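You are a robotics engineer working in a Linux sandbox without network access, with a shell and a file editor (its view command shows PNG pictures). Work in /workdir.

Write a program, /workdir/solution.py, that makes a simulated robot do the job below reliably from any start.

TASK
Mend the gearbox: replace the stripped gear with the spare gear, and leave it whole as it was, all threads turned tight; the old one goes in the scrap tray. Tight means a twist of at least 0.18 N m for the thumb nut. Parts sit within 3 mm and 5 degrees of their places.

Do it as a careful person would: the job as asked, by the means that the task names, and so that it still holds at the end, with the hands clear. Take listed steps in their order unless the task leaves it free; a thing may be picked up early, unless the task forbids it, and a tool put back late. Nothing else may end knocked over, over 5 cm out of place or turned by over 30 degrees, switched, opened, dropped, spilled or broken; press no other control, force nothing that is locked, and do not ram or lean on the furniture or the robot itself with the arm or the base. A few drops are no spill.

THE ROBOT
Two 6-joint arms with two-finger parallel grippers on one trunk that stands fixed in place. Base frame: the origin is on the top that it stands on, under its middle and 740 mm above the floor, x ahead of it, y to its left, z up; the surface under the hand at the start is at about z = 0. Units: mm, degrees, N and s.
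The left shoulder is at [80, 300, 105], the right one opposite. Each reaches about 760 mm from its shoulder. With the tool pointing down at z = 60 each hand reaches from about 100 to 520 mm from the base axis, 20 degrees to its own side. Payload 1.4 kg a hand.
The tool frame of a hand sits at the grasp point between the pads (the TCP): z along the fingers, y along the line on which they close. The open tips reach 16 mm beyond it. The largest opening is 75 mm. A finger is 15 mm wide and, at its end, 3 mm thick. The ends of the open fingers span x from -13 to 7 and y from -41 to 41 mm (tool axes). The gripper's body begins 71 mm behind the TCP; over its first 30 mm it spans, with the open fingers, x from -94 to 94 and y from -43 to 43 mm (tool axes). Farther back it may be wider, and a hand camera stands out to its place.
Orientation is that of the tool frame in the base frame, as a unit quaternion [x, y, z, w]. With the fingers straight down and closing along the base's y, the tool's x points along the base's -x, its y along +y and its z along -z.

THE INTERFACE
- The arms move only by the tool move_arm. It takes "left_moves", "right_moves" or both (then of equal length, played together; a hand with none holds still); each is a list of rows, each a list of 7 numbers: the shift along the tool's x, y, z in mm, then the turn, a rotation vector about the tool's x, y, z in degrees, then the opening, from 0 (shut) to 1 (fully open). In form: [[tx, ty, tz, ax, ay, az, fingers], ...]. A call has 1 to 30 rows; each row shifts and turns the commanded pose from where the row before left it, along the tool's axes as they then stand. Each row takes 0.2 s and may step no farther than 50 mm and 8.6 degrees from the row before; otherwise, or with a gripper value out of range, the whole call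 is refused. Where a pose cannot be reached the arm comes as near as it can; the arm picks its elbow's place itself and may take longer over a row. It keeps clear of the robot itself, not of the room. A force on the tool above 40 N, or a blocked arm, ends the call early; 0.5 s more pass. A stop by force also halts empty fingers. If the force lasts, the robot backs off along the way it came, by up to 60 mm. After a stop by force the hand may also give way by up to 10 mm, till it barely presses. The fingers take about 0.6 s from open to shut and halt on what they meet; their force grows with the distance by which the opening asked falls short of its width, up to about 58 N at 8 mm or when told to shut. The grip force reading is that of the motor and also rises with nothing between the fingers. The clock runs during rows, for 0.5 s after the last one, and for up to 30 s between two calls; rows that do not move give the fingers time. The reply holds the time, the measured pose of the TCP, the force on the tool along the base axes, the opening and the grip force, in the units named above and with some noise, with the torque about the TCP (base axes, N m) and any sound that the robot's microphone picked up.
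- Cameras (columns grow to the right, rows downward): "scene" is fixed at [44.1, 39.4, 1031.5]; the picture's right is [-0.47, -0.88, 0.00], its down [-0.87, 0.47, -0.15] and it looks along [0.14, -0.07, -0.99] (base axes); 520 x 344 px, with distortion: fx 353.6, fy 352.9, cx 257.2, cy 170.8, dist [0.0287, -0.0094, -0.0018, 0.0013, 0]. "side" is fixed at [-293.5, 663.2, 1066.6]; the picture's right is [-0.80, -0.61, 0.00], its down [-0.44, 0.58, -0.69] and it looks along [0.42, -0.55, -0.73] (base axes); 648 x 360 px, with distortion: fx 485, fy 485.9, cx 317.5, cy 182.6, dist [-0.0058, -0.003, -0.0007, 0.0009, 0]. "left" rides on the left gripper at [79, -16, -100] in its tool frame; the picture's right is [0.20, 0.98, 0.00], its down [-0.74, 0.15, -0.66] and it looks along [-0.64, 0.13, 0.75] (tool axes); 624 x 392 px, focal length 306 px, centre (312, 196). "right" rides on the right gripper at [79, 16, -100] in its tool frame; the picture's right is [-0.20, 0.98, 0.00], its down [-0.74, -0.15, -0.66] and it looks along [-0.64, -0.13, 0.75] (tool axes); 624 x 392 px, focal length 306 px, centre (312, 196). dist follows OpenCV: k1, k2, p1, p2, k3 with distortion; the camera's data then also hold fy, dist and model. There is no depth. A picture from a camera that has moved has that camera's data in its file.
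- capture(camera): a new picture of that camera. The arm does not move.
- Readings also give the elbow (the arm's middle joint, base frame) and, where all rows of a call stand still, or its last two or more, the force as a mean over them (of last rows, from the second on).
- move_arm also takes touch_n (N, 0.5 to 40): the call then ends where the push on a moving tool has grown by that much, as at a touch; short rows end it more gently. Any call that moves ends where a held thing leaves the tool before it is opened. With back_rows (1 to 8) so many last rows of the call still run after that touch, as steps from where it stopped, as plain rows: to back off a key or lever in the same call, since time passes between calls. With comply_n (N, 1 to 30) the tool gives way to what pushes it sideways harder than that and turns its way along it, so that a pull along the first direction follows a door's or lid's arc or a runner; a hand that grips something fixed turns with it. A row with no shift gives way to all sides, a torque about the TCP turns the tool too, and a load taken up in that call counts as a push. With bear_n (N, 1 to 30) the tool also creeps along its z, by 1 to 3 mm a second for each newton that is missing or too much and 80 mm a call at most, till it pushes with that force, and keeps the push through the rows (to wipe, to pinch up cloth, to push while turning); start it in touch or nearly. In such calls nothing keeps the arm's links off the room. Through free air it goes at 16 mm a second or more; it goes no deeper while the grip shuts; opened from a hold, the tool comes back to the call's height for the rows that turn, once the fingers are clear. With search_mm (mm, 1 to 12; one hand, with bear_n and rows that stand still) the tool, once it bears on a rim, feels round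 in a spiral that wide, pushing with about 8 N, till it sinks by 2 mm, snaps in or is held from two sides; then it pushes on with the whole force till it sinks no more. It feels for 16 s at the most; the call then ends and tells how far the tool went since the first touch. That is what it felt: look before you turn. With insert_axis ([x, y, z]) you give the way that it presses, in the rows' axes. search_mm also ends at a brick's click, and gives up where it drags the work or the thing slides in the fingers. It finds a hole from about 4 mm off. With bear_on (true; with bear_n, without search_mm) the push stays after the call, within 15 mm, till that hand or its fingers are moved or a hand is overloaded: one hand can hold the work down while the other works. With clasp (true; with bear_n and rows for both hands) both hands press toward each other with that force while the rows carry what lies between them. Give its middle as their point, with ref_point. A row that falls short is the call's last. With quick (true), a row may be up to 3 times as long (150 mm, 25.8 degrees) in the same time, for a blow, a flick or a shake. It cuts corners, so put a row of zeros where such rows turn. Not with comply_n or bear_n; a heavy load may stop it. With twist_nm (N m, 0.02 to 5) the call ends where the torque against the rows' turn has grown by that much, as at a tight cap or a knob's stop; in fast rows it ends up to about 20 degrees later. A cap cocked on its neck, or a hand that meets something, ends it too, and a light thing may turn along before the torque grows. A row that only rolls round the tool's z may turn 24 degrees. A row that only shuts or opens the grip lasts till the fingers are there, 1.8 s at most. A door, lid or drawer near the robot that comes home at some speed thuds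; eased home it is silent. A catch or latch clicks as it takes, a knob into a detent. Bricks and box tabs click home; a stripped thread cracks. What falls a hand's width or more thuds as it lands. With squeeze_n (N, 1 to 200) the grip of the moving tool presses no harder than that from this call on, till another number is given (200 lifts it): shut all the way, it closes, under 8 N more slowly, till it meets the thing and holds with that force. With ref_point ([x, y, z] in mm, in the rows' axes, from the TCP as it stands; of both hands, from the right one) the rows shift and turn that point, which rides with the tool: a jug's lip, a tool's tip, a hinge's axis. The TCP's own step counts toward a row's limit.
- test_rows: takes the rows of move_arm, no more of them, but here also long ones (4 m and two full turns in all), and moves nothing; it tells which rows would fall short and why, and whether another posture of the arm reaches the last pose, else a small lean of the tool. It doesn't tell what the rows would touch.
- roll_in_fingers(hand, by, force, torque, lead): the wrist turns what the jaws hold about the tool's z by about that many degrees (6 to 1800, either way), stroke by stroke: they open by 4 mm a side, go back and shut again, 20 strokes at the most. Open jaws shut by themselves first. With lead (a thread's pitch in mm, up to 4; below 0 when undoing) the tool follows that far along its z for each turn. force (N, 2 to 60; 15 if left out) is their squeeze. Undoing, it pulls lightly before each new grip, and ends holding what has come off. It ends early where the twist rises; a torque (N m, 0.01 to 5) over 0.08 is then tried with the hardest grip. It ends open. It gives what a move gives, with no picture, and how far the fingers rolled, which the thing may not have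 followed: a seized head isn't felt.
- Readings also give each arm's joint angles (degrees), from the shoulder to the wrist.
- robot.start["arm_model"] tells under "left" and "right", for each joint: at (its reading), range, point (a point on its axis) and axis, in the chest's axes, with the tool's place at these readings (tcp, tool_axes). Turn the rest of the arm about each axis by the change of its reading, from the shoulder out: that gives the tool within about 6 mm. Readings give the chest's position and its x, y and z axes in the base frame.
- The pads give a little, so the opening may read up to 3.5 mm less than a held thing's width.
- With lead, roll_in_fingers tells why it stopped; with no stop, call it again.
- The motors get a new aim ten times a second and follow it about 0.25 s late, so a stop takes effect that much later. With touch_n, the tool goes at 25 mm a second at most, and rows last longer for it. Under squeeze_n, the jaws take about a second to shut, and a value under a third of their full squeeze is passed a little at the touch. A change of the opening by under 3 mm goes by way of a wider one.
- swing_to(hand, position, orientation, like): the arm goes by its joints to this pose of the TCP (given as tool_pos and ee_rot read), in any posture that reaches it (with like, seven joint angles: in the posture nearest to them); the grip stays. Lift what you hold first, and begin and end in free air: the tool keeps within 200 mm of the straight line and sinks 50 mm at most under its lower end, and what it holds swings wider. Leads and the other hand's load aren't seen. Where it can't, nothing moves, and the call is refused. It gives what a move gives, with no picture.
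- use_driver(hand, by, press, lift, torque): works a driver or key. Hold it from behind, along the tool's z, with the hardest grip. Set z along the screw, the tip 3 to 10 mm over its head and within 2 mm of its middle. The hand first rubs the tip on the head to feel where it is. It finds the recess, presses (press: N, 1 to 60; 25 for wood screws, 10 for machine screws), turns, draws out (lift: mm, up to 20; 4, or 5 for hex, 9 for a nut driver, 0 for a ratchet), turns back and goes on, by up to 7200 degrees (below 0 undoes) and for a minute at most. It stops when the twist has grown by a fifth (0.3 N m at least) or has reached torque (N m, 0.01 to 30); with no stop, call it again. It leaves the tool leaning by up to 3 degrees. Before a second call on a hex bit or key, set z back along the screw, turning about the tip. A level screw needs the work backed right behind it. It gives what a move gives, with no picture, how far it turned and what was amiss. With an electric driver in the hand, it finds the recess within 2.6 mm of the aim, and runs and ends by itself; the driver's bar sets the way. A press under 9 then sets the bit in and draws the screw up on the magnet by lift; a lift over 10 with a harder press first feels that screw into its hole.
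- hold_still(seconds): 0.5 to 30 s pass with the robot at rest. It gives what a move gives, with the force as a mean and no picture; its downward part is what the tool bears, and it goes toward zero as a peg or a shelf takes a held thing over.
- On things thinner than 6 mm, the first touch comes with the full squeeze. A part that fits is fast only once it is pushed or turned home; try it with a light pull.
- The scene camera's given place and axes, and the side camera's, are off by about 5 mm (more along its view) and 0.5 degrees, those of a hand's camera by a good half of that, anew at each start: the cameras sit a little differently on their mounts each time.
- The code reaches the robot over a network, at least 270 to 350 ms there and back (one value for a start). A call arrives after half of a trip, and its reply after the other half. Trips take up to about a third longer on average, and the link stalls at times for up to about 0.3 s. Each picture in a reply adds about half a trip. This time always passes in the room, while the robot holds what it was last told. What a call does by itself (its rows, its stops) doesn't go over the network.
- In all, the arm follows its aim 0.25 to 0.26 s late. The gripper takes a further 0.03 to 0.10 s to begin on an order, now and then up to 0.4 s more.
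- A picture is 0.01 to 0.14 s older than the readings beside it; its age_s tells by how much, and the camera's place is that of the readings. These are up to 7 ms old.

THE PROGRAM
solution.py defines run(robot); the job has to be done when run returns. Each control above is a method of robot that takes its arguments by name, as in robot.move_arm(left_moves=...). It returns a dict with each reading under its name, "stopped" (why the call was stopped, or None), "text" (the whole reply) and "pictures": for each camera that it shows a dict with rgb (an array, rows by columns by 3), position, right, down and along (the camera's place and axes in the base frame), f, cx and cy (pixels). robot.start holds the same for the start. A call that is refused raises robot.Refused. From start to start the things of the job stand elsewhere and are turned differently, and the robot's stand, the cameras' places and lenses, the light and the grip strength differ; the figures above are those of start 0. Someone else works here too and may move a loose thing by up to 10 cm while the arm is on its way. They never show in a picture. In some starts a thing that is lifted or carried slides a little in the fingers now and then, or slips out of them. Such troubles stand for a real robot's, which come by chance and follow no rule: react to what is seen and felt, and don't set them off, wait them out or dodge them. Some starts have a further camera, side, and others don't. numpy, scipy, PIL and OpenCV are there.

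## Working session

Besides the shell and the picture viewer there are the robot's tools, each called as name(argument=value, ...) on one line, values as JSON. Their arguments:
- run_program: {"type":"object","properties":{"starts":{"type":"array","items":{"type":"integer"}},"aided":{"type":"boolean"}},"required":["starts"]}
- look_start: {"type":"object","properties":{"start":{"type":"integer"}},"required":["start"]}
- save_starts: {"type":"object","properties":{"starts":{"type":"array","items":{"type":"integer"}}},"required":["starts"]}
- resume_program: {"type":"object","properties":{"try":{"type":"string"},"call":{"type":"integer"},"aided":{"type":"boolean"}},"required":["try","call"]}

Start 0 reads:
clock: 0.0
left_tool_pos: [397.2, 296.8, 109.7]
left_ee_rot: [-0.001, 1.0, -0.002, -0.012]
left_wrist_force: [0.2, -0.1, -0.5]
left_wrist_torque: [0.0, -0.03, -0.01]
left_width: 74.8
left_grasp_force: 0.1
left_joint angles: [0.4, 25.8, 0.0, 76.5, 79.0, 89.8, 0.5]
left_elbow: [193.8, 301.3, 343.3]
right_tool_pos: [397.9, -297.0, 117.4]
right_ee_rot: [0.001, 1.0, 0.002, -0.017]
right_wrist_force: [0.5, -1.0, 0.0]
right_wrist_torque: [0.03, -0.02, 0.03]
right_width: 74.8
right_grasp_force: 0.1
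right_joint angles: [0.3, 26.6, 0.0, 73.7, 81.6, 89.8, 0.5]
right_elbow: [197.2, -300.7, 341.4]
chest position: [0.2, 0.0, 104.8]
chest axes: [[1.0, 0.0, 0.0], [0.0, 1.0, 0.0], [0.0, 0.0, 1.0]]
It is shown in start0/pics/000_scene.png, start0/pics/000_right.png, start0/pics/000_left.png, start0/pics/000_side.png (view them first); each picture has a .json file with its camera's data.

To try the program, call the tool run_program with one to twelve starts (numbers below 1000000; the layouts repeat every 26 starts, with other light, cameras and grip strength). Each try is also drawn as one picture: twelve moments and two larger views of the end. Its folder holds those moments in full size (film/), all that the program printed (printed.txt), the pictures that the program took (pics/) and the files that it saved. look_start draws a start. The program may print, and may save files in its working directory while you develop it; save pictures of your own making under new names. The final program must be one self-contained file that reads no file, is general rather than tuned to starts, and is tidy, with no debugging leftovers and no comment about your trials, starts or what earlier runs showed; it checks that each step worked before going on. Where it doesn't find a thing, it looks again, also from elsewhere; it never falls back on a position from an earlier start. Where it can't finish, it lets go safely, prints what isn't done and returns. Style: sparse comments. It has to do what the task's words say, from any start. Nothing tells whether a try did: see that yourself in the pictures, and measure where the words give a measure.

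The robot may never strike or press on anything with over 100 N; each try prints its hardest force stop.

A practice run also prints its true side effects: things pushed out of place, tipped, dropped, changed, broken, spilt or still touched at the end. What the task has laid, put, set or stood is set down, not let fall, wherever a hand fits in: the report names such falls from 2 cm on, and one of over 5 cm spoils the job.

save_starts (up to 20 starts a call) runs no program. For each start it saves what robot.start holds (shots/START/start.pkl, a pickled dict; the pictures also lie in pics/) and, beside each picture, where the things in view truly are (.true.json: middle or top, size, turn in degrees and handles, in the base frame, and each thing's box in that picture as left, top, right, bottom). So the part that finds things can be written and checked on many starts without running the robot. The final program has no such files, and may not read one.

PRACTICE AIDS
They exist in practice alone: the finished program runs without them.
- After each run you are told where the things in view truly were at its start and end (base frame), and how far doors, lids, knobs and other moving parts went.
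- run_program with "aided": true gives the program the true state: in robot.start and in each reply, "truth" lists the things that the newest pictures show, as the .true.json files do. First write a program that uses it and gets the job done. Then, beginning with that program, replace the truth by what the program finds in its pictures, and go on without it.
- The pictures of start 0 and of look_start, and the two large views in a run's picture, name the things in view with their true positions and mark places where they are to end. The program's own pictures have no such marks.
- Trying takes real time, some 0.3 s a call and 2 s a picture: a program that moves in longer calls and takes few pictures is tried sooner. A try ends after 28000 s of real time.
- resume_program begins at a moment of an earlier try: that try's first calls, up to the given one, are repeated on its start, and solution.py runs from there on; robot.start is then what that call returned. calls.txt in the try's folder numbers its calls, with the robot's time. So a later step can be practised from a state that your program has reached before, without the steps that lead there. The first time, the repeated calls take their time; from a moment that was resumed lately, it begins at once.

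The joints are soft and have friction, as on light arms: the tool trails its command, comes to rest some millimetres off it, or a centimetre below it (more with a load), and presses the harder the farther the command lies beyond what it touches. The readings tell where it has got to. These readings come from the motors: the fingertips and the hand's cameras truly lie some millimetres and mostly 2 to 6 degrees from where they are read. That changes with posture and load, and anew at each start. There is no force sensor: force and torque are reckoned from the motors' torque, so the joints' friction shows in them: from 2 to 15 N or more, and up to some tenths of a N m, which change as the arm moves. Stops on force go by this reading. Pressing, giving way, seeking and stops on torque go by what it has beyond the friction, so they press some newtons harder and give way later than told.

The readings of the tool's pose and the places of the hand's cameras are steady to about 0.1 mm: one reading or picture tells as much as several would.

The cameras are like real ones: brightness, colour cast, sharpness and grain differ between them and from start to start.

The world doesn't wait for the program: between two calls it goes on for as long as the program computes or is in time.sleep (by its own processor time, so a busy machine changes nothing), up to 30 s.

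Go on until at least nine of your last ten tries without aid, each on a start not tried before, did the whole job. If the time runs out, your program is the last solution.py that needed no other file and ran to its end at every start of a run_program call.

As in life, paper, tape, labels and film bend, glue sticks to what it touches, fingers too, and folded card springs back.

```bash
cd /workdir; ls -laR . | head -50; cat start0/pics/*.json; nproc; free -g; python3 -c "import cv2, scipy, numpy; print(cv2.__version__, scipy.__version__, numpy.__version__)"
```

```text
.:
total 16
drwxr-xr-x  4 agent agent 4096 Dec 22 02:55 .
drwxr-xr-x 22 root  root  4096 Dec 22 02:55 ..
drwxr-xr-x  2 agent agent 4096 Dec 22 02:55 pics
drwxr-xr-x  3 agent agent 4096 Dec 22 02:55 start0

./pics:
total 8
drwxr-xr-x 2 agent agent 4096 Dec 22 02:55 .
drwxr-xr-x 4 agent agent 4096 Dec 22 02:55 ..

./start0:
total 12
drwxr-xr-x 3 agent agent 4096 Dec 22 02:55 .
drwxr-xr-x 4 agent agent 4096 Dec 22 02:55 ..
drwxr-xr-x 2 agent agent 4096 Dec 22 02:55 pics

./start0/pics:
total 1052
drwxr-xr-x 2 agent agent   4096 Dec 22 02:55 .
drwxr-xr-x 3 agent agent   4096 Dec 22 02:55 ..
-rw-r--r-- 1 agent agent    194 Jan  1  1970 000_left.json
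-rw-r--r-- 1 agent agent 252327 Jan  1  1970 000_left.png
-rw-r--r-- 1 agent agent    198 Jan  1  1970 000_right.json
-rw-r--r-- 1 agent agent 273389 Jan  1  1970 000_right.png
-rw-r--r-- 1 agent agent    270 Jan  1  1970 000_scene.json
-rw-r--r-- 1 agent agent 232749 Jan  1  1970 000_scene.png
-rw-r--r-- 1 agent agent    274 Jan  1  1970 000_side.json
-rw-r--r-- 1 agent agent 290743 Jan  1  1970 000_side.png
{"position": [321.0, 280.9, 211.1], "right": [-0.2026, 0.9792, 0.0015], "down": [0.754, 0.1551, 0.6383], "along": [0.6248, 0.1304, -0.7697], "f": 305.7, "cx": 312.0, "cy": 196.0, "age_s": 0.028}{"position": [323.7, -281.7, 220.6], "right": [0.2075, 0.9783, -0.0039], "down": [0.7597, -0.1586, 0.6306], "along": [0.6163, -0.1338, -0.7761], "f": 305.7, "cx": 312.0, "cy": 196.0, "age_s": 0.023}{"position": [44.1, 39.4, 1031.5], "right": [-0.472, -0.8816, 0.0], "down": [-0.871, 0.4663, -0.1545], "along": [0.1362, -0.0729, -0.988], "f": 353.6, "cx": 257.2, "cy": 170.8, "fy": 352.9, "dist": [0.0287, -0.0094, -0.0018, 0.0013, 0], "model": "radial", "age_s": 0.12}{"position": [-293.5, 663.2, 1066.6], "right": [-0.795, -0.6066, 0.0], "down": [-0.44, 0.5768, -0.6883], "along": [0.4175, -0.5472, -0.7255], "f": 485.0, "cx": 317.5, "cy": 182.6, "fy": 485.9, "dist": [-0.0058, -0.003, -0.0007, 0.0009, 0], "model": "radial", "age_s": 0.122}2
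               total        used        free      shared  buff/cache   available
Mem:               3           0           3           0           0           3
Swap:              0           0           0
4.12.0 1.16.1 2.3.5
```

View /workdir/start0/pics/000_scene.png

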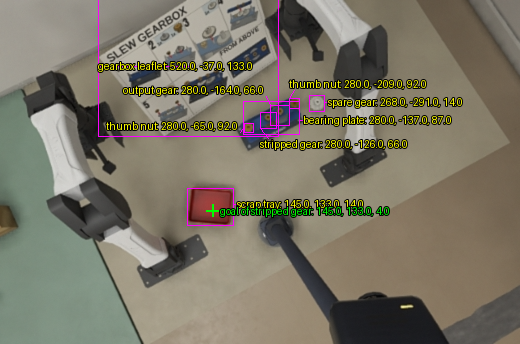

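View /workdir/start0/pics/000_right.png

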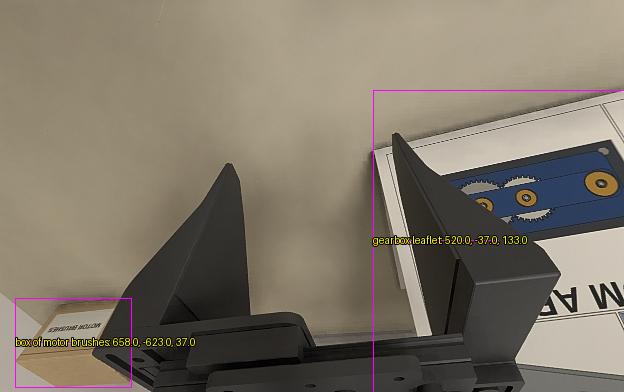

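View /workdir/start0/pics/000_left.png

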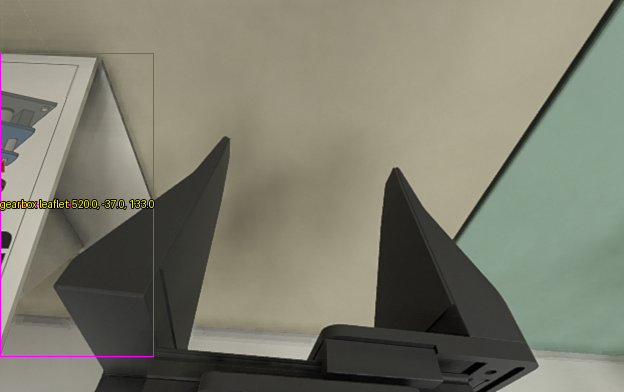

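View /workdir/start0/pics/000_side.png

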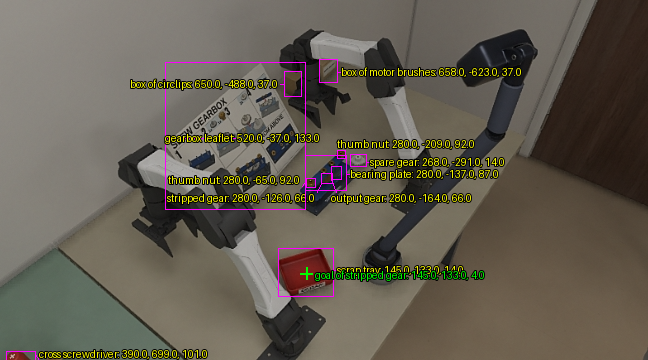

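save_starts(starts=[0,1,2,3,4,5,6,7,8,9,10,11,12,13,14,15,16,17,18,19])

```text
shots/0: start.pkl, pics/000_scene.true.json, pics/000_right.true.json, pics/000_left.true.json, pics/000_side.true.json
shots/1: start.pkl, pics/000_scene.true.json, pics/000_right.true.json, pics/000_left.true.json, pics/000_side.true.json
shots/2: start.pkl, pics/000_scene.true.json, pics/000_right.true.json, pics/000_left.true.json, pics/000_side.true.json
shots/3: start.pkl, pics/000_scene.true.json, pics/000_right.true.json, pics/000_left.true.json, pics/000_side.true.json
shots/4: start.pkl, pics/000_scene.true.json, pics/000_right.true.json, pics/000_left.true.json, pics/000_side.true.json
shots/5: start.pkl, pics/000_scene.true.json, pics/000_right.true.json, pics/000_left.true.json, pics/000_side.true.json
shots/6: start.pkl, pics/000_scene.true.json, pics/000_right.true.json, pics/000_left.true.json, pics/000_side.true.json
shots/7: start.pkl, pics/000_scene.true.json, pics/000_right.true.json, pics/000_left.true.json, pics/000_side.true.json
shots/8: start.pkl, pics/000_scene.true.json, pics/000_right.true.json, pics/000_left.true.json, pics/000_side.true.json
shots/9: start.pkl, pics/000_scene.true.json, pics/000_right.true.json, pics/000_left.true.json, pics/000_side.true.json
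shots/10: start.pkl, pics/000_scene.true.json, pics/000_right.true.json, pics/000_left.true.json, pics/000_side.true.json
shots/11: start.pkl, pics/000_scene.true.json, pics/000_right.true.json, pics/000_left.true.json, pics/000_side.true.json
shots/12: start.pkl, pics/000_scene.true.json, pics/000_right.true.json, pics/000_left.true.json, pics/000_side.true.json
shots/13: start.pkl, pics/000_scene.true.json, pics/000_right.true.json, pics/000_left.true.json, pics/000_side.true.json
shots/14: start.pkl, pics/000_scene.true.json, pics/000_right.true.json, pics/000_left.true.json, pics/000_side.true.json
shots/15: start.pkl, pics/000_scene.true.json, pics/000_right.true.json, pics/000_left.true.json, pics/000_side.true.json
shots/16: start.pkl, pics/000_scene.true.json, pics/000_right.true.json, pics/000_left.true.json, pics/000_side.true.json
shots/17: start.pkl, pics/000_scene.true.json, pics/000_right.true.json, pics/000_left.true.json, pics/000_side.true.json
shots/18: start.pkl, pics/000_scene.true.json, pics/000_right.true.json, pics/000_left.true.json, pics/000_side.true.json
shots/19: start.pkl, pics/000_scene.true.json, pics/000_right.true.json, pics/000_left.true.json, pics/000_side.true.json
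```

save_starts(starts=[20,21,22,23,24,25,26,27,28,29,30,31,32,33,34,35,36,37,38,39])

```text
shots/20: start.pkl, pics/000_scene.true.json, pics/000_right.true.json, pics/000_left.true.json, pics/000_side.true.json
shots/21: start.pkl, pics/000_scene.true.json, pics/000_right.true.json, pics/000_left.true.json, pics/000_side.true.json
shots/22: start.pkl, pics/000_scene.true.json, pics/000_right.true.json, pics/000_left.true.json, pics/000_side.true.json
shots/23: start.pkl, pics/000_scene.true.json, pics/000_right.true.json, pics/000_left.true.json, pics/000_side.true.json
shots/24: start.pkl, pics/000_scene.true.json, pics/000_right.true.json, pics/000_left.true.json, pics/000_side.true.json
shots/25: start.pkl, pics/000_scene.true.json, pics/000_right.true.json, pics/000_left.true.json, pics/000_side.true.json
shots/26: start.pkl, pics/000_scene.true.json, pics/000_right.true.json, pics/000_left.true.json, pics/000_side.true.json
shots/27: start.pkl, pics/000_scene.true.json, pics/000_right.true.json, pics/000_left.true.json, pics/000_side.true.json
shots/28: start.pkl, pics/000_scene.true.json, pics/000_right.true.json, pics/000_left.true.json, pics/000_side.true.json
shots/29: start.pkl, pics/000_scene.true.json, pics/000_right.true.json, pics/000_left.true.json, pics/000_side.true.json
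shots/30: start.pkl, pics/000_scene.true.json, pics/000_right.true.json, pics/000_left.true.json, pics/000_side.true.json
shots/31: start.pkl, pics/000_scene.true.json, pics/000_right.true.json, pics/000_left.true.json, pics/000_side.true.json
shots/32: start.pkl, pics/000_scene.true.json, pics/000_right.true.json, pics/000_left.true.json, pics/000_side.true.json
shots/33: start.pkl, pics/000_scene.true.json, pics/000_right.true.json, pics/000_left.true.json, pics/000_side.true.json
shots/34: start.pkl, pics/000_scene.true.json, pics/000_right.true.json, pics/000_left.true.json, pics/000_side.true.json
shots/35: start.pkl, pics/000_scene.true.json, pics/000_right.true.json, pics/000_left.true.json, pics/000_side.true.json
shots/36: start.pkl, pics/000_scene.true.json, pics/000_right.true.json, pics/000_left.true.json, pics/000_side.true.json
shots/37: start.pkl, pics/000_scene.true.json, pics/000_right.true.json, pics/000_left.true.json, pics/000_side.true.json
shots/38: start.pkl, pics/000_scene.true.json, pics/000_right.true.json, pics/000_left.true.json, pics/000_side.true.json
shots/39: start.pkl, pics/000_scene.true.json, pics/000_right.true.json, pics/000_left.true.json, pics/000_side.true.json
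```

```bash
cd /workdir; ls shots/0 shots/0/pics; cat shots/0/pics/000_scene.true.json; echo; cat shots/0/pics/000_side.true.json; python3 -c "
import pickle
d=pickle.load(open('shots/0/start.pkl','rb'))
for k,v in d.items():
    if k=='pictures':
        for c,p in v.items(): print(c,{a:(b if a!='rgb' else b.shape) for a,b in p.items()})
    else: print(k,repr(v))
"
```

```text
shots/0:
pics
start.pkl

shots/0/pics:
000_left.json
000_left.png
000_left.true.json
000_right.json
000_right.png
000_right.true.json
000_scene.json
000_scene.png
000_scene.true.json
000_side.json
000_side.png
000_side.true.json
{"time_s": 0.0, "things": [{"name": "output gear", "centre": [280.0, -164.0, 66.0], "size": [57.0, 57.0, 28.0], "yaw": -90.0, "tilt": 0, "foot_top_z": [52.0, 80.0], "box": [270, 105, 289, 125]}, {"name": "spare gear", "centre": [268.0, -291.0, 14.0], "size": [48.0, 48.0, 28.0], "yaw": 103.0, "tilt": 0, "foot_top_z": [0.0, 28.0], "box": [309, 95, 324, 111]}, {"name": "bearing plate", "centre": [280.0, -137.0, 87.0], "size": [168.0, 28.0, 13.0], "yaw": -90.0, "tilt": 0, "foot_top_z": [81.0, 94.0], "box": [243, 101, 299, 134]}, {"name": "thumb nut", "centre": [280.0, -65.0, 92.0], "size": [25.0, 25.0, 14.0], "yaw": -90.0, "tilt": 0, "foot_top_z": [85.0, 99.0], "box": [244, 123, 253, 132]}, {"name": "thumb nut", "centre": [280.0, -209.0, 92.0], "size": [25.0, 25.0, 14.0], "yaw": -90.0, "tilt": 0, "foot_top_z": [85.0, 99.0], "box": [289, 98, 299, 108]}, {"name": "stripped gear", "centre": [280.0, -126.0, 66.0], "size": [48.0, 48.0, 28.0], "yaw": -90.0, "tilt": 0, "foot_top_z": [52.0, 80.0], "box": [260, 112, 276, 128]}, {"name": "scrap", "top": [145.0, 133.0, 4.0], "size": [114.0, 94.0], "yaw": -123.0}, {"name": "gearbox leaflet", "centre": [520.0, -37.0, 133.0], "size": [420.0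, 193.0, 265.0], "yaw": -83.0, "tilt": 0, "foot_top_z": [0.0, 265.0], "box": [98, -5, 278, 136]}, {"name": "scrap tray", "centre": [145.0, 133.0, 14.0], "size": [120.0, 100.0, 28.0], "yaw": -123.0, "tilt": 0, "foot_top_z": [0.0, 28.0], "box": [187, 188, 233, 225]}, {"name": "box of circlips", "centre": [650.0, -488.0, 37.0], "size": [100.0, 70.0, 74.0], "yaw": -92.0, "tilt": 0, "foot_top_z": [0.0, 74.0]}, {"name": "cross screwdriver", "centre": [390.0, 699.0, 101.0], "size": [32.0, 28.0, 190.0], "yaw": -90.0, "tilt": 1, "foot_top_z": [6.0, 196.0]}, {"name": "box of motor brushes", "centre": [658.0, -623.0, 37.0], "size": [104.0, 70.0, 74.0], "yaw": -87.0, "tilt": 0, "foot_top_z": [0.0, 74.0]}]}
{"time_s": 0.0, "things": [{"name": "output gear", "centre": [280.0, -164.0, 66.0], "size": [57.0, 57.0, 28.0], "yaw": -90.0, "tilt": 0, "foot_top_z": [52.0, 80.0], "box": [331, 166, 341, 179]}, {"name": "spare gear", "centre": [268.0, -291.0, 14.0], "size": [48.0, 48.0, 28.0], "yaw": 103.0, "tilt": 0, "foot_top_z": [0.0, 28.0], "box": [350, 154, 366, 166]}, {"name": "bearing plate", "centre": [280.0, -137.0, 87.0], "size": [168.0, 28.0, 13.0], "yaw": -90.0, "tilt": 0, "foot_top_z": [81.0, 94.0], "box": [305, 155, 346, 190]}, {"name": "thumb nut", "centre": [280.0, -65.0, 92.0], "size": [25.0, 25.0, 14.0], "yaw": -90.0, "tilt": 0, "foot_top_z": [85.0, 99.0], "box": [306, 178, 315, 187]}, {"name": "thumb nut", "centre": [280.0, -209.0, 92.0], "size": [25.0, 25.0, 14.0], "yaw": -90.0, "tilt": 0, "foot_top_z": [85.0, 99.0], "box": [337, 150, 345, 158]}, {"name": "stripped gear", "centre": [280.0, -126.0, 66.0], "size": [48.0, 48.0, 28.0], "yaw": -90.0, "tilt": 0, "foot_top_z": [52.0, 80.0], "box": [321, 173, 332, 183]}, {"name": "scrap", "top": [145.0, 133.0, 4.0], "size": [114.0, 94.0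], "yaw": -123.0}, {"name": "gearbox leaflet", "centre": [520.0, -37.0, 133.0], "size": [420.0, 193.0, 265.0], "yaw": -83.0, "tilt": 0, "foot_top_z": [0.0, 265.0], "box": [165, 62, 305, 209]}, {"name": "scrap tray", "centre": [145.0, 133.0, 14.0], "size": [120.0, 100.0, 28.0], "yaw": -123.0, "tilt": 0, "foot_top_z": [0.0, 28.0], "box": [278, 248, 333, 296]}, {"name": "box of circlips", "centre": [650.0, -488.0, 37.0], "size": [100.0, 70.0, 74.0], "yaw": -92.0, "tilt": 0, "foot_top_z": [0.0, 74.0], "box": [284, 71, 301, 96]}, {"name": "cross screwdriver", "centre": [390.0, 699.0, 101.0], "size": [32.0, 28.0, 190.0], "yaw": -90.0, "tilt": 1, "foot_top_z": [6.0, 196.0], "box": [6, 351, 35, 367]}, {"name": "box of motor brushes", "centre": [658.0, -623.0, 37.0], "size": [104.0, 70.0, 74.0], "yaw": -87.0, "tilt": 0, "foot_top_z": [0.0, 74.0], "box": [319, 59, 337, 82]}]}stopped None
text 'clock: 0.0\nleft_tool_pos: [397.2, 296.8, 109.7]\nleft_ee_rot: [-0.001, 1.0, -0.002, -0.012]\nleft_wrist_force: [0.2, -0.1, -0.5]\nleft_wrist_torque: [0.0, -0.03, -0.01]\nleft_width: 74.8\nleft_grasp_force: 0.1\nleft_joint angles: [0.4, 25.8, 0.0, 76.5, 79.0, 89.8, 0.5]\nleft_elbow: [193.8, 301.3, 343.3]\nright_tool_pos: [397.9, -297.0, 117.4]\nright_ee_rot: [0.001, 1.0, 0.002, -0.017]\nright_wrist_force: [0.5, -1.0, 0.0]\nright_wrist_torque: [0.03, -0.02, 0.03]\nright_width: 74.8\nright_grasp_force: 0.1\nright_joint angles: [0.3, 26.6, 0.0, 73.7, 81.6, 89.8, 0.5]\nright_elbow: [197.2, -300.7, 341.4]\nchest position: [0.2, 0.0, 104.8]\nchest axes: [[1.0, 0.0, 0.0], [0.0, 1.0, 0.0], [0.0, 0.0, 1.0]]'
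clock 0.0
left_tool_pos [397.2, 296.8, 109.7]
left_ee_rot [-0.001, 1.0, -0.002, -0.012]
left_wrist_force [0.2, -0.1, -0.5]
left_wrist_torque [0.0, -0.03, -0.01]
left_width 74.8
left_grasp_force 0.1
left_joint angles [0.4, 25.8, 0.0, 76.5, 79.0, 89.8, 0.5]
left_elbow [193.8, 301.3, 343.3]
right_tool_pos [397.9, -297.0, 117.4]
right_ee_rot [0.001, 1.0, 0.002, -0.017]
right_wrist_force [0.5, -1.0, 0.0]
right_wrist_torque [0.03, -0.02, 0.03]
right_width 74.8
right_grasp_force 0.1
right_joint angles [0.3, 26.6, 0.0, 73.7, 81.6, 89.8, 0.5]
right_elbow [197.2, -300.7, 341.4]
chest position [0.2, 0.0, 104.8]
chest axes [[1.0, 0.0, 0.0], [0.0, 1.0, 0.0], [0.0, 0.0, 1.0]]
scene {'position': array([  44.1,   39.4, 1031.5]), 'right': array([-0.472 , -0.8816,  0.    ]), 'down': array([-0.871 ,  0.4663, -0.1545]), 'along': array([ 0.1362, -0.0729, -0.988 ]), 'f': 353.6, 'cx': 257.2, 'cy': 170.8, 'fy': 352.9, 'dist': array([ 0.0287, -0.0094, -0.0018,  0.0013,  0.    ]), 'model': 'radial', 'age_s': 0.12, 'rgb': (344, 520, 3)}
right {'position': array([ 323.7, -281.7,  220.6]), 'right': array([ 0.2075,  0.9783, -0.0039]), 'down': array([ 0.7597, -0.1586,  0.6306]), 'along': array([ 0.6163, -0.1338, -0.7761]), 'f': 305.7, 'cx': 312.0, 'cy': 196.0, 'age_s': 0.023, 'rgb': (392, 624, 3)}
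left {'position': array([321. , 280.9, 211.1]), 'right': array([-0.2026,  0.9792,  0.0015]), 'down': array([0.754 , 0.1551, 0.6383]), 'along': array([ 0.6248,  0.1304, -0.7697]), 'f': 305.7, 'cx': 312.0, 'cy': 196.0, 'age_s': 0.028, 'rgb': (392, 624, 3)}
side {'position': array([-293.5,  663.2, 1066.6]), 'right': array([-0.795 , -0.6066,  0.    ]), 'down': array([-0.44  ,  0.5768, -0.6883]), 'along': array([ 0.4175, -0.5472, -0.7255]), 'f': 485.0, 'cx': 317.5, 'cy': 182.6, 'fy': 485.9, 'dist': array([-0.0058, -0.003 , -0.0007,  0.0009,  0.    ]), 'model': 'radial', 'age_s': 0.122, 'rgb': (360, 648, 3)}
arm_model {'left': {'at': [0.39, 25.78, 0.0, 76.54, 79.02, 89.82, 0.47], 'range': [[-148.0, 173.0], [-88.0, 118.0], [0.0, 0.0], [2.0, 175.0], [-88.0, 88.0], [2.0, 178.0], [-118.0, 118.0]], 'point': [[60.0, 300.0, -40.9], [80.0, 299.8, 0.0], [80.0, 299.8, 0.0], [194.8, 299.1, 237.8], [447.0, 297.4, 244.1], [484.7, 297.1, 169.2], [444.4, 297.3, 134.8]], 'axis': [[0.0, 0.0, -1.0], [0.0068, 1.0, 0.0], [0.0, 0.0, 0.0], [0.0068, 1.0, 0.0], [0.0068, 1.0, 0.0], [0.9997, -0.0068, -0.0235], [0.0236, 0.0029, 0.9997]], 'slides': [False, False, False, False, False, False, False], 'tcp': [397.3, 296.9, 4.9], 'tool_axes': [[-0.9997, -0.0014, 0.0236], [-0.0015, 1.0, -0.0029], [-0.0236, -0.0029, -0.9997]]}, 'right': {'at': [0.33, 26.63, 0.0, 73.71, 81.61, 89.79, 0.48], 'range': [[-148.0, 173.0], [-88.0, 118.0], [0.0, 0.0], [2.0, 175.0], [-88.0, 88.0], [2.0, 178.0], [-118.0, 118.0]], 'point': [[60.0, -300.0, -40.9], [80.0, -299.9, 0.0], [80.0, -299.9, 0.0], [198.3, -299.2, 236.0], [450.1, -297.7, 251.1], [487.1, -297.5, 175.8], [446.4, -297.6, 141.9]], 'axis': [[0.0, 0.0, 1.0], [-0.0058, 1.0, 0.0], [0.0, 0.0, 0.0], [-0.0058, 1.0, 0.0], [-0.0058, 1.0, 0.0], [-0.9994, -0.0058, 0.034], [-0.034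, 0.0035, -0.9994]], 'slides': [False, False, False, False, False, False, False], 'tcp': [398.0, -297.0, 12.4], 'tool_axes': [[-0.9994, 0.0025, 0.034], [0.0026, 1.0, 0.0034], [-0.034, 0.0035, -0.9994]]}}
```

```bash
cd /workdir; python3 -c "
import pickle,json,glob,os
import numpy as np
for s in range(40):
    d=pickle.load(open(f'shots/{s}/start.pkl','rb'))
    t=json.load(open(f'shots/{s}/pics/000_scene.true.json'))['things']
    print('==',s,[k for k in ('scene','side') if k in d],d['scene']['position'],d['scene']['rgb'].shape,d['scene']['f'],d['left']['rgb'].shape,d['left']['f'],d['right']['rgb'].shape,d['right']['f'],d['chest position'],d['left_tool_pos'],d['right_tool_pos'])
    print('   ', '; '.join(f\"{x['name']} {[int(a) for a in x.get('centre',x.get('top'))]} {[int(a) for a in x['size']]} {int(x['yaw'])}\" for x in t if x['name'] not in ('scrap',)))
"
```

```text
Traceback (most recent call last):
  File "<string>", line 7, in <module>
    print('==',s,[k for k in ('scene','side') if k in d],d['scene']['position'],d['scene']['rgb'].shape,d['scene']['f'],d['left']['rgb'].shape,d['left']['f'],d['right']['rgb'].shape,d['right']['f'],d['chest position'],d['left_tool_pos'],d['right_tool_pos'])
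                                                         ~^^^^^^^^^
KeyError: 'scene'
```

```bash
cd /workdir; mkdir -p v; python3 -c "
import pickle,json,glob,os,cv2
import numpy as np
ims=[]
for s in range(26):
    d=pickle.load(open(f'shots/{s}/start.pkl','rb'))
    im=d['scene']['rgb'][:,:,::-1].copy()
    im=cv2.resize(im,(600,400))
    cv2.putText(im,str(s),(5,30),0,1,(0,255,255),2)
    ims.append(im)
ims.append(ims[0]*0)
for k in range(3):
    cv2.imwrite(f'v/m{k}.png',np.vstack([np.hstack(ims[k*9+r*3:k*9+r*3+3]) for r in range(3)]))
"
```

```text
Traceback (most recent call last):
  File "<string>", line 7, in <module>
    im=d['scene']['rgb'][:,:,::-1].copy()
       ~^^^^^^^^^
KeyError: 'scene'
```

```bash
cd /workdir; python3 -c "
import pickle,json,glob,os
import numpy as np
for s in range(40):
    d=pickle.load(open(f'shots/{s}/start.pkl','rb'));P=d['pictures']
    t=json.load(open(f'shots/{s}/pics/000_scene.true.json'))['things']
    print('==',s,[k for k in ('scene','side') if k in P],P['scene']['position'],P['scene']['rgb'].shape[:2],P['scene']['f'],P['left']['rgb'].shape[:2],P['left']['f'],P['right']['rgb'].shape[:2],P['right']['f'],d['chest position'],d['left_tool_pos'],d['right_tool_pos'])
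    if s<26: print('   ', '; '.join(f\"{x['name']} {[int(a) for a in x.get('centre',x.get('top'))]} {[int(a) for a in x['size']] if s<3 or 'gear' in x['name'] else ''} {int(x['yaw'])}\" for x in t if x['name'] not in ('scrap',)))
"
```

```text
== 0 ['scene', 'side'] [  44.1   39.4 1031.5] (344, 520) 353.6 (392, 624) 305.7 (392, 624) 305.7 [0.2, 0.0, 104.8] [397.2, 296.8, 109.7] [397.9, -297.0, 117.4]
    output gear [280, -164, 66] [57, 57, 28] -90; spare gear [268, -291, 14] [48, 48, 28] 103; bearing plate [280, -137, 87] [168, 28, 13] -90; thumb nut [280, -65, 92] [25, 25, 14] -90; thumb nut [280, -209, 92] [25, 25, 14] -90; stripped gear [280, -126, 66] [48, 48, 28] -90; gearbox leaflet [520, -37, 133] [420, 193, 265] -83; scrap tray [145, 133, 14] [120, 100, 28] -123; box of circlips [650, -488, 37] [100, 70, 74] -92; cross screwdriver [390, 699, 101] [32, 28, 190] -90; box of motor brushes [658, -623, 37] [104, 70, 74] -87
== 1 ['scene', 'side'] [ 381.     5.6 1068. ] (344, 520) 424.0 (392, 624) 305.7 (392, 624) 305.7 [-0.0, 0.2, 104.9] [303.4, 296.9, 142.2] [397.1, -296.6, 117.9]
    motor pinion [299, -115, 61] [24, 23, 17] -45; output gear [349, -166, 66] [57, 57, 28] -45; spare gear [352, -379, 14] [48, 48, 28] -124; bearing plate [330, -146, 87] [168, 28, 13] -45; thumb nut [279, -95, 92] [25, 25, 14] -45; thumb nut [381, -197, 92] [25, 25, 14] -45; stripped gear [323, -139, 66] [48, 48, 28] -45; gearbox leaflet [485, 14, 133] [420, 193, 265] -48; scrap tray [161, -19, 14] [120, 100, 28] -104
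== 2 ['scene', 'side'] [ 190.3  342.1 1057.6] (344, 520) 439.3 (392, 624) 305.7 (392, 624) 305.7 [0.1, -0.1, 105.0] [398.8, 296.3, 111.4] [306.5, -297.0, 123.8]
    motor pinion [380, 196, 61] [24, 23, 17] -135; output gear [329, 146, 66] [57, 57, 28] -135; spare gear [163, 73, 14] [48, 48, 28] 96; bearing plate [349, 165, 87] [168, 28, 13] -135; thumb nut [400, 216, 92] [25, 25, 14] -135; thumb nut [298, 114, 92] [25, 25, 14] -135; stripped gear [356, 172, 66] [48, 48, 28] -135; box of circlips [362, -345, 37] [100, 70, 74] -137; box of motor brushes [273, -446, 37] [104, 70, 74] -132; scrap tray [540, 256, 14] [120, 100, 28] -117; gearbox leaflet [552, -19, 133] [420, 193, 265] -128
== 3 ['scene', 'side'] [ 146.9  409.8 1075.7] (344, 520) 333.3 (392, 624) 305.7 (392, 624) 305.7 [-0.1, 0.1, 104.8] [394.2, 297.0, 112.8] [387.8, -220.6, 118.7]
    motor pinion [380, 196, 61]  -135; output gear [329, 146, 66] [57, 57, 28] -135; spare gear [257, 362, 14] [48, 48, 28] 164; bearing plate [349, 165, 87]  -135; thumb nut [400, 216, 92]  -135; thumb nut [298, 114, 92]  -135; stripped gear [356, 172, 66] [48, 48, 28] -135; scrap tray [487, 332, 14]  121; box of circlips [362, -345, 37]  -137; box of motor brushes [273, -446, 37]  -132; gearbox leaflet [621, 69, 133] [420, 193, 265] -121
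== 4 ['scene', 'side'] [-152.3   89.9 1015.2] (344, 520) 366.2 (392, 624) 305.7 (392, 624) 305.7 [0.1, -0.2, 105.1] [397.8, 296.8, 111.6] [398.9, -296.4, 119.1]
    motor pinion [230, -93, 61]  -90; output gear [230, -164, 66] [57, 57, 28] -90; spare gear [311, -361, 14] [48, 48, 28] -127; bearing plate [230, -137, 87]  -90; thumb nut [230, -65, 92]  -90; thumb nut [230, -209, 92]  -90; stripped gear [230, -126, 66] [48, 48, 28] -90; box of circlips [600, -488, 37]  -92; gearbox leaflet [537, -24, 133] [420, 193, 265] -86; scrap tray [103, 126, 14]  -63; box of motor brushes [608, -623, 37]  -87; cross screwdriver [340, 699, 101]  -90
== 5 ['scene', 'side'] [ 414.5   32.6 1032.6] (344, 520) 388.6 (392, 624) 305.7 (392, 624) 305.7 [0.0, -0.2, 104.9] [398.6, 296.4, 103.3] [388.8, -220.1, 123.8]
    output gear [259, 75, 66] [57, 57, 28] -135; spare gear [148, -54, 14] [48, 48, 28] 60; bearing plate [278, 94, 87]  -135; thumb nut [329, 145, 92]  -135; thumb nut [227, 43, 92]  -135; stripped gear [285, 102, 66] [48, 48, 28] -135; scrap tray [386, 307, 14]  -165; box of circlips [292, -415, 37]  -137; gearbox leaflet [576, -18, 133] [420, 193, 265] -147; box of motor brushes [202, -517, 37]  -132
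== 6 ['scene', 'side'] [9.0000e-01 2.9510e+02 1.0317e+03] (344, 520) 373.5 (392, 624) 305.7 (392, 624) 305.7 [-0.2, 0.0, 105.1] [396.5, 296.5, 110.5] [386.2, -221.1, 119.5]
    motor pinion [380, 196, 61]  -135; output gear [329, 146, 66] [57, 57, 28] -135; spare gear [140, 87, 14] [48, 48, 28] 175; bearing plate [349, 165, 87]  -135; thumb nut [400, 216, 92]  -135; thumb nut [298, 114, 92]  -135; stripped gear [356, 172, 66] [48, 48, 28] -135; box of circlips [362, -345, 37]  -137; scrap tray [420, 448, 14]  -160; box of motor brushes [273, -446, 37]  -132; gearbox leaflet [599, 41, 133] [420, 193, 265] -148
== 7 ['scene', 'side'] [ -50.5 -353.4 1387.6] (344, 520) 434.9 (392, 624) 305.7 (392, 624) 305.7 [-0.1, -0.2, 104.9] [397.4, 296.8, 112.8] [394.2, -296.8, 121.1]
    motor pinion [280, -43, 61]  -90; output gear [280, -114, 66] [57, 57, 28] -90; spare gear [174, -381, 14] [48, 48, 28] -156; bearing plate [280, -87, 87]  -90; thumb nut [280, -15, 92]  -90; thumb nut [280, -159, 92]  -90; stripped gear [280, -76, 66] [48, 48, 28] -90; scrap tray [197, 184, 14]  -63; gearbox leaflet [585, -80, 133] [420, 193, 265] -84; box of circlips [650, -438, 37]  -92; box of motor brushes [658, -573, 37]  -87
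== 8 ['scene', 'side'] [ -13.1  115.3 1009.3] (344, 520) 393.1 (392, 624) 305.7 (392, 624) 305.7 [-0.0, -0.2, 105.0] [397.3, 296.4, 114.2] [396.1, -296.6, 122.4]
    motor pinion [330, -43, 61]  -90; output gear [330, -114, 66] [57, 57, 28] -90; spare gear [277, -395, 14] [48, 48, 28] -88; bearing plate [330, -87, 87]  -90; thumb nut [330, -15, 92]  -90; thumb nut [330, -159, 92]  -90; stripped gear [330, -76, 66] [48, 48, 28] -90; scrap tray [276, 221, 14]  -123; gearbox leaflet [550, 42, 133] [420, 193, 265] -92; box of circlips [700, -438, 37]  -92; box of motor brushes [708, -573, 37]  -87
== 9 ['scene', 'side'] [ 237.6   10.1 1010.3] (344, 520) 398.8 (392, 624) 305.7 (392, 624) 305.7 [0.0, -0.1, 104.9] [395.6, 296.6, 109.2] [387.9, -220.5, 117.4]
    motor pinion [309, 125, 61]  -135; output gear [259, 75, 66] [57, 57, 28] -135; spare gear [400, 180, 14] [48, 48, 28] -44; bearing plate [278, 94, 87]  -135; thumb nut [329, 145, 92]  -135; thumb nut [227, 43, 92]  -135; stripped gear [285, 102, 66] [48, 48, 28] -135; scrap tray [469, 311, 14]  -148; box of circlips [292, -415, 37]  -137; gearbox leaflet [516, -29, 133] [420, 193, 265] -154; box of motor brushes [202, -517, 37]  -132
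== 10 ['scene', 'side'] [ 88.6 270.  980.1] (344, 520) 463.2 (392, 624) 305.7 (392, 624) 305.7 [-0.0, 0.0, 105.2] [397.6, 296.3, 115.3] [306.0, -297.1, 123.4]
    output gear [259, 75, 66] [57, 57, 28] -135; spare gear [259, -58, 14] [48, 48, 28] 159; bearing plate [278, 94, 87]  -135; thumb nut [329, 145, 92]  -135; thumb nut [227, 43, 92]  -135; stripped gear [285, 102, 66] [48, 48, 28] -135; scrap tray [428, 224, 14]  153; box of circlips [292, -415, 37]  -137; box of motor brushes [202, -517, 37]  -132; gearbox leaflet [554, -50, 133] [420, 193, 265] -126
== 11 ['scene', 'side'] [  26.2  117.7 1025.8] (344, 520) 454.9 (392, 624) 305.7 (392, 624) 305.7 [-0.1, -0.1, 105.0] [397.3, 297.2, 109.7] [398.3, -296.5, 117.5]
    motor pinion [330, -193, 61]  -90; output gear [330, -264, 66] [57, 57, 28] -90; spare gear [272, -370, 14] [48, 48, 28] -169; bearing plate [330, -237, 87]  -90; thumb nut [330, -165, 92]  -90; thumb nut [330, -309, 92]  -90; stripped gear [330, -226, 66] [48, 48, 28] -90; gearbox leaflet [546, -207, 133] [420, 193, 265] -95; scrap tray [179, -71, 14]  -59; tool block [440, 640, 35]  -90; box of circlips [700, -588, 37]  -92
== 12 ['scene', 'side'] [-197.8  -47.8 1335.6] (344, 520) 463.2 (392, 624) 305.7 (392, 624) 305.7 [0.0, -0.1, 105.0] [397.8, 296.5, 109.9] [397.4, -297.0, 118.1]
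    motor pinion [330, -43, 61]  -90; output gear [330, -114, 66] [57, 57, 28] -90; spare gear [218, -222, 14] [48, 48, 28] 74; bearing plate [330, -87, 87]  -90; thumb nut [330, -15, 92]  -90; thumb nut [330, -159, 92]  -90; stripped gear [330, -76, 66] [48, 48, 28] -90; scrap tray [361, 195, 14]  -75; gearbox leaflet [533, -133, 133] [420, 193, 265] -82; box of circlips [700, -438, 37]  -92; box of motor brushes [708, -573, 37]  -87
== 13 ['scene', 'side'] [  34.2 -250.  1029.5] (344, 520) 342.5 (392, 624) 305.7 (392, 624) 305.7 [0.2, 0.1, 105.1] [306.8, 297.1, 179.1] [397.6, -296.9, 118.3]
    motor pinion [299, -115, 61]  -45; output gear [349, -166, 66] [57, 57, 28] -45; spare gear [159, -163, 14] [48, 48, 28] -133; bearing plate [330, -146, 87]  -45; thumb nut [279, -95, 92]  -45; thumb nut [381, -197, 92]  -45; stripped gear [323, -139, 66] [48, 48, 28] -45; gearbox leaflet [482, 96, 133] [420, 193, 265] -40; scrap tray [170, -1, 14]  -53
== 14 ['scene', 'side'] [ 288.9  -67.8 1051.6] (344, 520) 450.1 (392, 624) 305.7 (392, 624) 305.7 [-0.2, 0.1, 105.0] [397.3, 296.7, 116.2] [305.5, -297.5, 124.5]
    motor pinion [380, 196, 61]  -135; output gear [329, 146, 66] [57, 57, 28] -135; spare gear [184, -40, 14] [48, 48, 28] 8; bearing plate [349, 165, 87]  -135; thumb nut [400, 216, 92]  -135; thumb nut [298, 114, 92]  -135; stripped gear [356, 172, 66] [48, 48, 28] -135; box of circlips [362, -345, 37]  -137; box of motor brushes [273, -446, 37]  -132; scrap tray [549, 260, 14]  -173; gearbox leaflet [567, -43, 133] [420, 193, 265] -134
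== 15 ['scene', 'side'] [  60.1  248.2 1085.4] (344, 520) 385.6 (392, 624) 305.7 (392, 624) 305.7 [0.1, -0.1, 105.0] [398.5, 296.8, 117.8] [304.3, -296.9, 125.4]
    motor pinion [380, 196, 61]  -135; output gear [329, 146, 66] [57, 57, 28] -135; spare gear [133, 124, 14] [48, 48, 28] -135; bearing plate [349, 165, 87]  -135; thumb nut [400, 216, 92]  -135; thumb nut [298, 114, 92]  -135; stripped gear [356, 172, 66] [48, 48, 28] -135; box of circlips [362, -345, 37]  -137; scrap tray [495, 341, 14]  -15; box of motor brushes [273, -446, 37]  -132; gearbox leaflet [540, -10, 133] [420, 193, 265] -131
== 16 ['scene', 'side'] [ -16.3  318.3 1011.4] (344, 520) 448.7 (392, 624) 305.7 (392, 624) 305.7 [-0.2, 0.1, 105.0] [397.1, 296.8, 117.0] [304.7, -297.1, 124.9]
    motor pinion [309, 125, 61]  -135; output gear [259, 75, 66] [57, 57, 28] -135; spare gear [199, 149, 14] [48, 48, 28] 127; bearing plate [278, 94, 87]  -135; thumb nut [329, 145, 92]  -135; thumb nut [227, 43, 92]  -135; stripped gear [285, 102, 66] [48, 48, 28] -135; scrap tray [332, 321, 14]  -106; box of circlips [292, -415, 37]  -137; box of motor brushes [202, -517, 37]  -132; gearbox leaflet [519, 13, 133] [420, 193, 265] -125
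== 17 ['scene', 'side'] [ 475.4 -208.9 1096.5] (344, 520) 463.2 (392, 624) 305.7 (392, 624) 305.7 [0.0, 0.0, 105.1] [307.6, 297.4, 179.8] [395.1, -296.9, 120.3]
    motor pinion [299, -186, 61]  -45; output gear [349, -236, 66] [57, 57, 28] -45; spare gear [252, -463, 14] [48, 48, 28] 101; bearing plate [330, -217, 87]  -45; thumb nut [279, -166, 92]  -45; thumb nut [381, -268, 92]  -45; stripped gear [323, -210, 66] [48, 48, 28] -45; gearbox leaflet [437, 28, 133] [420, 193, 265] -54; scrap tray [165, -100, 14]  -128
== 18 ['scene', 'side'] [ 24.3 273.8 999. ] (344, 520) 463.2 (392, 624) 305.7 (392, 624) 305.7 [0.0, 0.1, 104.8] [397.5, 296.8, 114.4] [388.5, -220.4, 122.5]
    motor pinion [380, 196, 61]  -135; output gear [329, 146, 66] [57, 57, 28] -135; spare gear [245, 4, 14] [48, 48, 28] 32; bearing plate [349, 165, 87]  -135; thumb nut [400, 216, 92]  -135; thumb nut [298, 114, 92]  -135; stripped gear [356, 172, 66] [48, 48, 28] -135; scrap tray [449, 378, 14]  -98; box of circlips [362, -345, 37]  -137; gearbox leaflet [513, -3, 133] [420, 193, 265] -137; box of motor brushes [273, -446, 37]  -132
== 19 ['scene', 'side'] [ 263.5  127.  1088. ] (344, 520) 388.3 (392, 624) 305.7 (392, 624) 305.7 [0.1, -0.0, 104.9] [394.7, 297.0, 113.4] [397.8, -296.6, 117.4]
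    motor pinion [330, -193, 61]  -90; output gear [330, -264, 66] [57, 57, 28] -90; spare gear [414, -256, 14] [48, 48, 28] -7; bearing plate [330, -237, 87]  -90; thumb nut [330, -165, 92]  -90; thumb nut [330, -309, 92]  -90; stripped gear [330, -226, 66] [48, 48, 28] -90; gearbox leaflet [562, -233, 133] [420, 193, 265] -90; scrap tray [177, -84, 14]  -94; tool block [440, 640, 35]  -90; box of circlips [700, -588, 37]  -92
== 20 ['scene', 'side'] [  4.4  31.3 951.8] (344, 520) 463.2 (392, 624) 305.7 (392, 624) 305.7 [0.2, 0.0, 105.0] [397.6, 296.5, 109.0] [398.5, -296.6, 117.2]
    motor pinion [330, -43, 61]  -90; output gear [330, -114, 66] [57, 57, 28] -90; spare gear [291, -277, 14] [48, 48, 28] 115; bearing plate [330, -87, 87]  -90; thumb nut [330, -15, 92]  -90; thumb nut [330, -159, 92]  -90; stripped gear [330, -76, 66] [48, 48, 28] -90; scrap tray [333, 186, 14]  -102; gearbox leaflet [568, 38, 133] [420, 193, 265] -95; box of circlips [700, -438, 37]  -92; box of motor brushes [708, -573, 37]  -87
== 21 ['scene', 'side'] [ 129.8  302.6 1015.3] (344, 520) 463.2 (392, 624) 305.7 (392, 624) 305.7 [0.1, 0.1, 105.1] [397.2, 296.8, 109.4] [388.5, -220.2, 117.5]
    motor pinion [380, 196, 61]  -135; output gear [329, 146, 66] [57, 57, 28] -135; spare gear [311, -20, 14] [48, 48, 28] 19; bearing plate [349, 165, 87]  -135; thumb nut [400, 216, 92]  -135; thumb nut [298, 114, 92]  -135; stripped gear [356, 172, 66] [48, 48, 28] -135; scrap tray [477, 365, 14]  50; box of circlips [362, -345, 37]  -137; box of motor brushes [273, -446, 37]  -132; gearbox leaflet [600, 17, 133] [420, 193, 265] -144
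== 22 ['scene', 'side'] [ 140.9  322.1 1061.7] (344, 520) 340.0 (392, 624) 305.7 (392, 624) 305.7 [0.1, -0.1, 105.0] [397.6, 297.0, 110.0] [387.3, -221.2, 118.8]
    motor pinion [380, 196, 61]  -135; output gear [329, 146, 66] [57, 57, 28] -135; spare gear [40, 118, 14] [48, 48, 28] -109; bearing plate [349, 165, 87]  -135; thumb nut [400, 216, 92]  -135; thumb nut [298, 114, 92]  -135; stripped gear [356, 172, 66] [48, 48, 28] -135; scrap tray [484, 282, 14]  -36; box of circlips [362, -345, 37]  -137; box of motor brushes [273, -446, 37]  -132; gearbox leaflet [596, 31, 133] [420, 193, 265] -138
== 23 ['scene', 'side'] [-171.  -282.  1305.7] (344, 520) 463.2 (392, 624) 305.7 (392, 624) 305.7 [0.0, -0.1, 104.9] [398.2, 296.5, 113.6] [396.3, -296.8, 122.6]
    output gear [280, -114, 66] [57, 57, 28] -90; spare gear [229, -389, 14] [48, 48, 28] -134; bearing plate [280, -87, 87]  -90; thumb nut [280, -15, 92]  -90; thumb nut [280, -159, 92]  -90; stripped gear [280, -76, 66] [48, 48, 28] -90; scrap tray [293, 200, 14]  -104; box of circlips [650, -438, 37]  -92; gearbox leaflet [559, 13, 133] [420, 193, 265] -102; box of motor brushes [658, -573, 37]  -87
== 24 ['scene', 'side'] [ 108.7   43.2 1016.8] (344, 520) 389.6 (392, 624) 305.7 (392, 624) 305.7 [-0.2, 0.0, 104.9] [397.4, 296.5, 109.7] [396.8, -296.5, 118.3]
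    output gear [280, -114, 66] [57, 57, 28] -90; spare gear [273, -277, 14] [48, 48, 28] 140; bearing plate [280, -87, 87]  -90; thumb nut [280, -15, 92]  -90; thumb nut [280, -159, 92]  -90; stripped gear [280, -76, 66] [48, 48, 28] -90; scrap tray [375, 194, 14]  -67; gearbox leaflet [618, -113, 133] [420, 193, 265] -90; box of circlips [650, -438, 37]  -92; box of motor brushes [658, -573, 37]  -87
== 25 ['scene', 'side'] [-143.  -293.4 1403.1] (344, 520) 463.2 (392, 624) 305.7 (392, 624) 305.7 [-0.0, 0.1, 105.0] [303.2, 300.2, 144.9] [397.7, -296.8, 117.4]
    motor pinion [299, -115, 61]  -45; output gear [349, -166, 66] [57, 57, 28] -45; spare gear [195, -342, 14] [48, 48, 28] -116; bearing plate [330, -146, 87]  -45; thumb nut [279, -95, 92]  -45; thumb nut [381, -197, 92]  -45; stripped gear [323, -139, 66] [48, 48, 28] -45; gearbox leaflet [441, 31, 133] [420, 193, 265] -55; scrap tray [169, -10, 14]  -21
== 26 ['scene', 'side'] [   1.6   35.4 1024.3] (344, 520) 360.0 (392, 624) 305.7 (392, 624) 305.7 [-0.0, 0.0, 105.0] [397.2, 296.9, 109.9] [398.1, -296.9, 117.4]
== 27 ['scene', 'side'] [ 292.3   86.8 1059. ] (344, 520) 399.1 (392, 624) 305.7 (392, 624) 305.7 [-0.0, 0.0, 105.1] [303.1, 297.1, 142.1] [397.2, -296.6, 117.9]
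== 28 ['scene', 'side'] [ 304.4   21.2 1081.2] (344, 520) 357.3 (392, 624) 305.7 (392, 624) 305.7 [0.0, 0.1, 105.0] [398.6, 296.3, 111.5] [306.4, -297.2, 123.9]
== 29 ['scene', 'side'] [ 695.   369.7 1389.6] (344, 520) 463.2 (392, 624) 305.7 (392, 624) 305.7 [0.1, 0.1, 104.8] [393.9, 296.8, 112.8] [387.8, -220.6, 119.0]
== 30 ['scene', 'side'] [   2.7   -9.8 1067.3] (344, 520) 349.5 (392, 624) 305.7 (392, 624) 305.7 [0.1, -0.1, 105.0] [397.4, 296.4, 111.3] [398.6, -296.5, 118.8]
== 31 ['scene', 'side'] [ 161.5  337.1 1007.7] (344, 520) 365.9 (392, 624) 305.7 (392, 624) 305.7 [-0.1, 0.0, 105.0] [397.9, 296.3, 103.2] [389.1, -221.2, 120.4]
== 32 ['scene', 'side'] [ 221.5  216.1 1093.5] (344, 520) 389.3 (392, 624) 305.7 (392, 624) 305.7 [0.1, 0.2, 105.0] [396.4, 296.5, 110.6] [386.3, -221.2, 119.5]
== 33 ['scene', 'side'] [-127.9 -144.2 1030.4] (344, 520) 411.4 (392, 624) 305.7 (392, 624) 305.7 [-0.1, -0.1, 104.9] [397.7, 296.7, 112.7] [394.3, -297.1, 121.1]
== 34 ['scene', 'side'] [ 252.3   97.7 1051.6] (344, 520) 298.1 (392, 624) 305.7 (392, 624) 305.7 [-0.0, -0.0, 104.9] [397.0, 296.6, 114.1] [396.0, -296.4, 122.4]
== 35 ['scene', 'side'] [204.2 367.7 989.5] (344, 520) 463.2 (392, 624) 305.7 (392, 624) 305.7 [0.2, -0.0, 104.9] [395.7, 296.3, 109.1] [388.1, -220.4, 117.6]
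== 36 ['scene', 'side'] [ 271.7  -24.7 1023.3] (344, 520) 463.2 (392, 624) 305.7 (392, 624) 305.7 [0.0, -0.0, 104.9] [397.9, 296.4, 120.8] [305.9, -296.9, 123.7]
== 37 ['scene', 'side'] [  46.4   53.7 1040.1] (344, 520) 436.6 (392, 624) 305.7 (392, 624) 305.7 [0.1, -0.1, 105.0] [397.8, 297.2, 109.6] [398.4, -296.6, 117.4]
== 38 ['scene', 'side'] [ -72.3 -104.4 1003. ] (344, 520) 424.8 (392, 624) 305.7 (392, 624) 305.7 [0.1, -0.1, 105.2] [397.3, 296.5, 109.8] [397.5, -296.7, 118.3]
== 39 ['scene', 'side'] [ -16.7 -209.7 1021. ] (344, 520) 373.1 (392, 624) 305.7 (392, 624) 305.7 [0.1, -0.1, 105.1] [306.8, 297.3, 178.9] [397.7, -296.8, 118.0]
```

```bash
cd /workdir; mkdir -p v; python3 -c "
import pickle,json,glob,os,cv2
import numpy as np
ims=[]
for s in range(26):
    d=pickle.load(open(f'shots/{s}/start.pkl','rb'))['pictures']
    im=d['scene']['rgb'][:,:,::-1].copy()
    im=cv2.resize(im,(600,400))
    cv2.putText(im,str(s),(5,30),0,1,(0,255,255),2)
    ims.append(im)
ims.append(ims[0]*0)
for k in range(3):
    cv2.imwrite(f'v/m{k}.png',np.vstack([np.hstack(ims[k*9+r*3:k*9+r*3+3]) for r in range(3)]))
"
```

```text
(no output)
```

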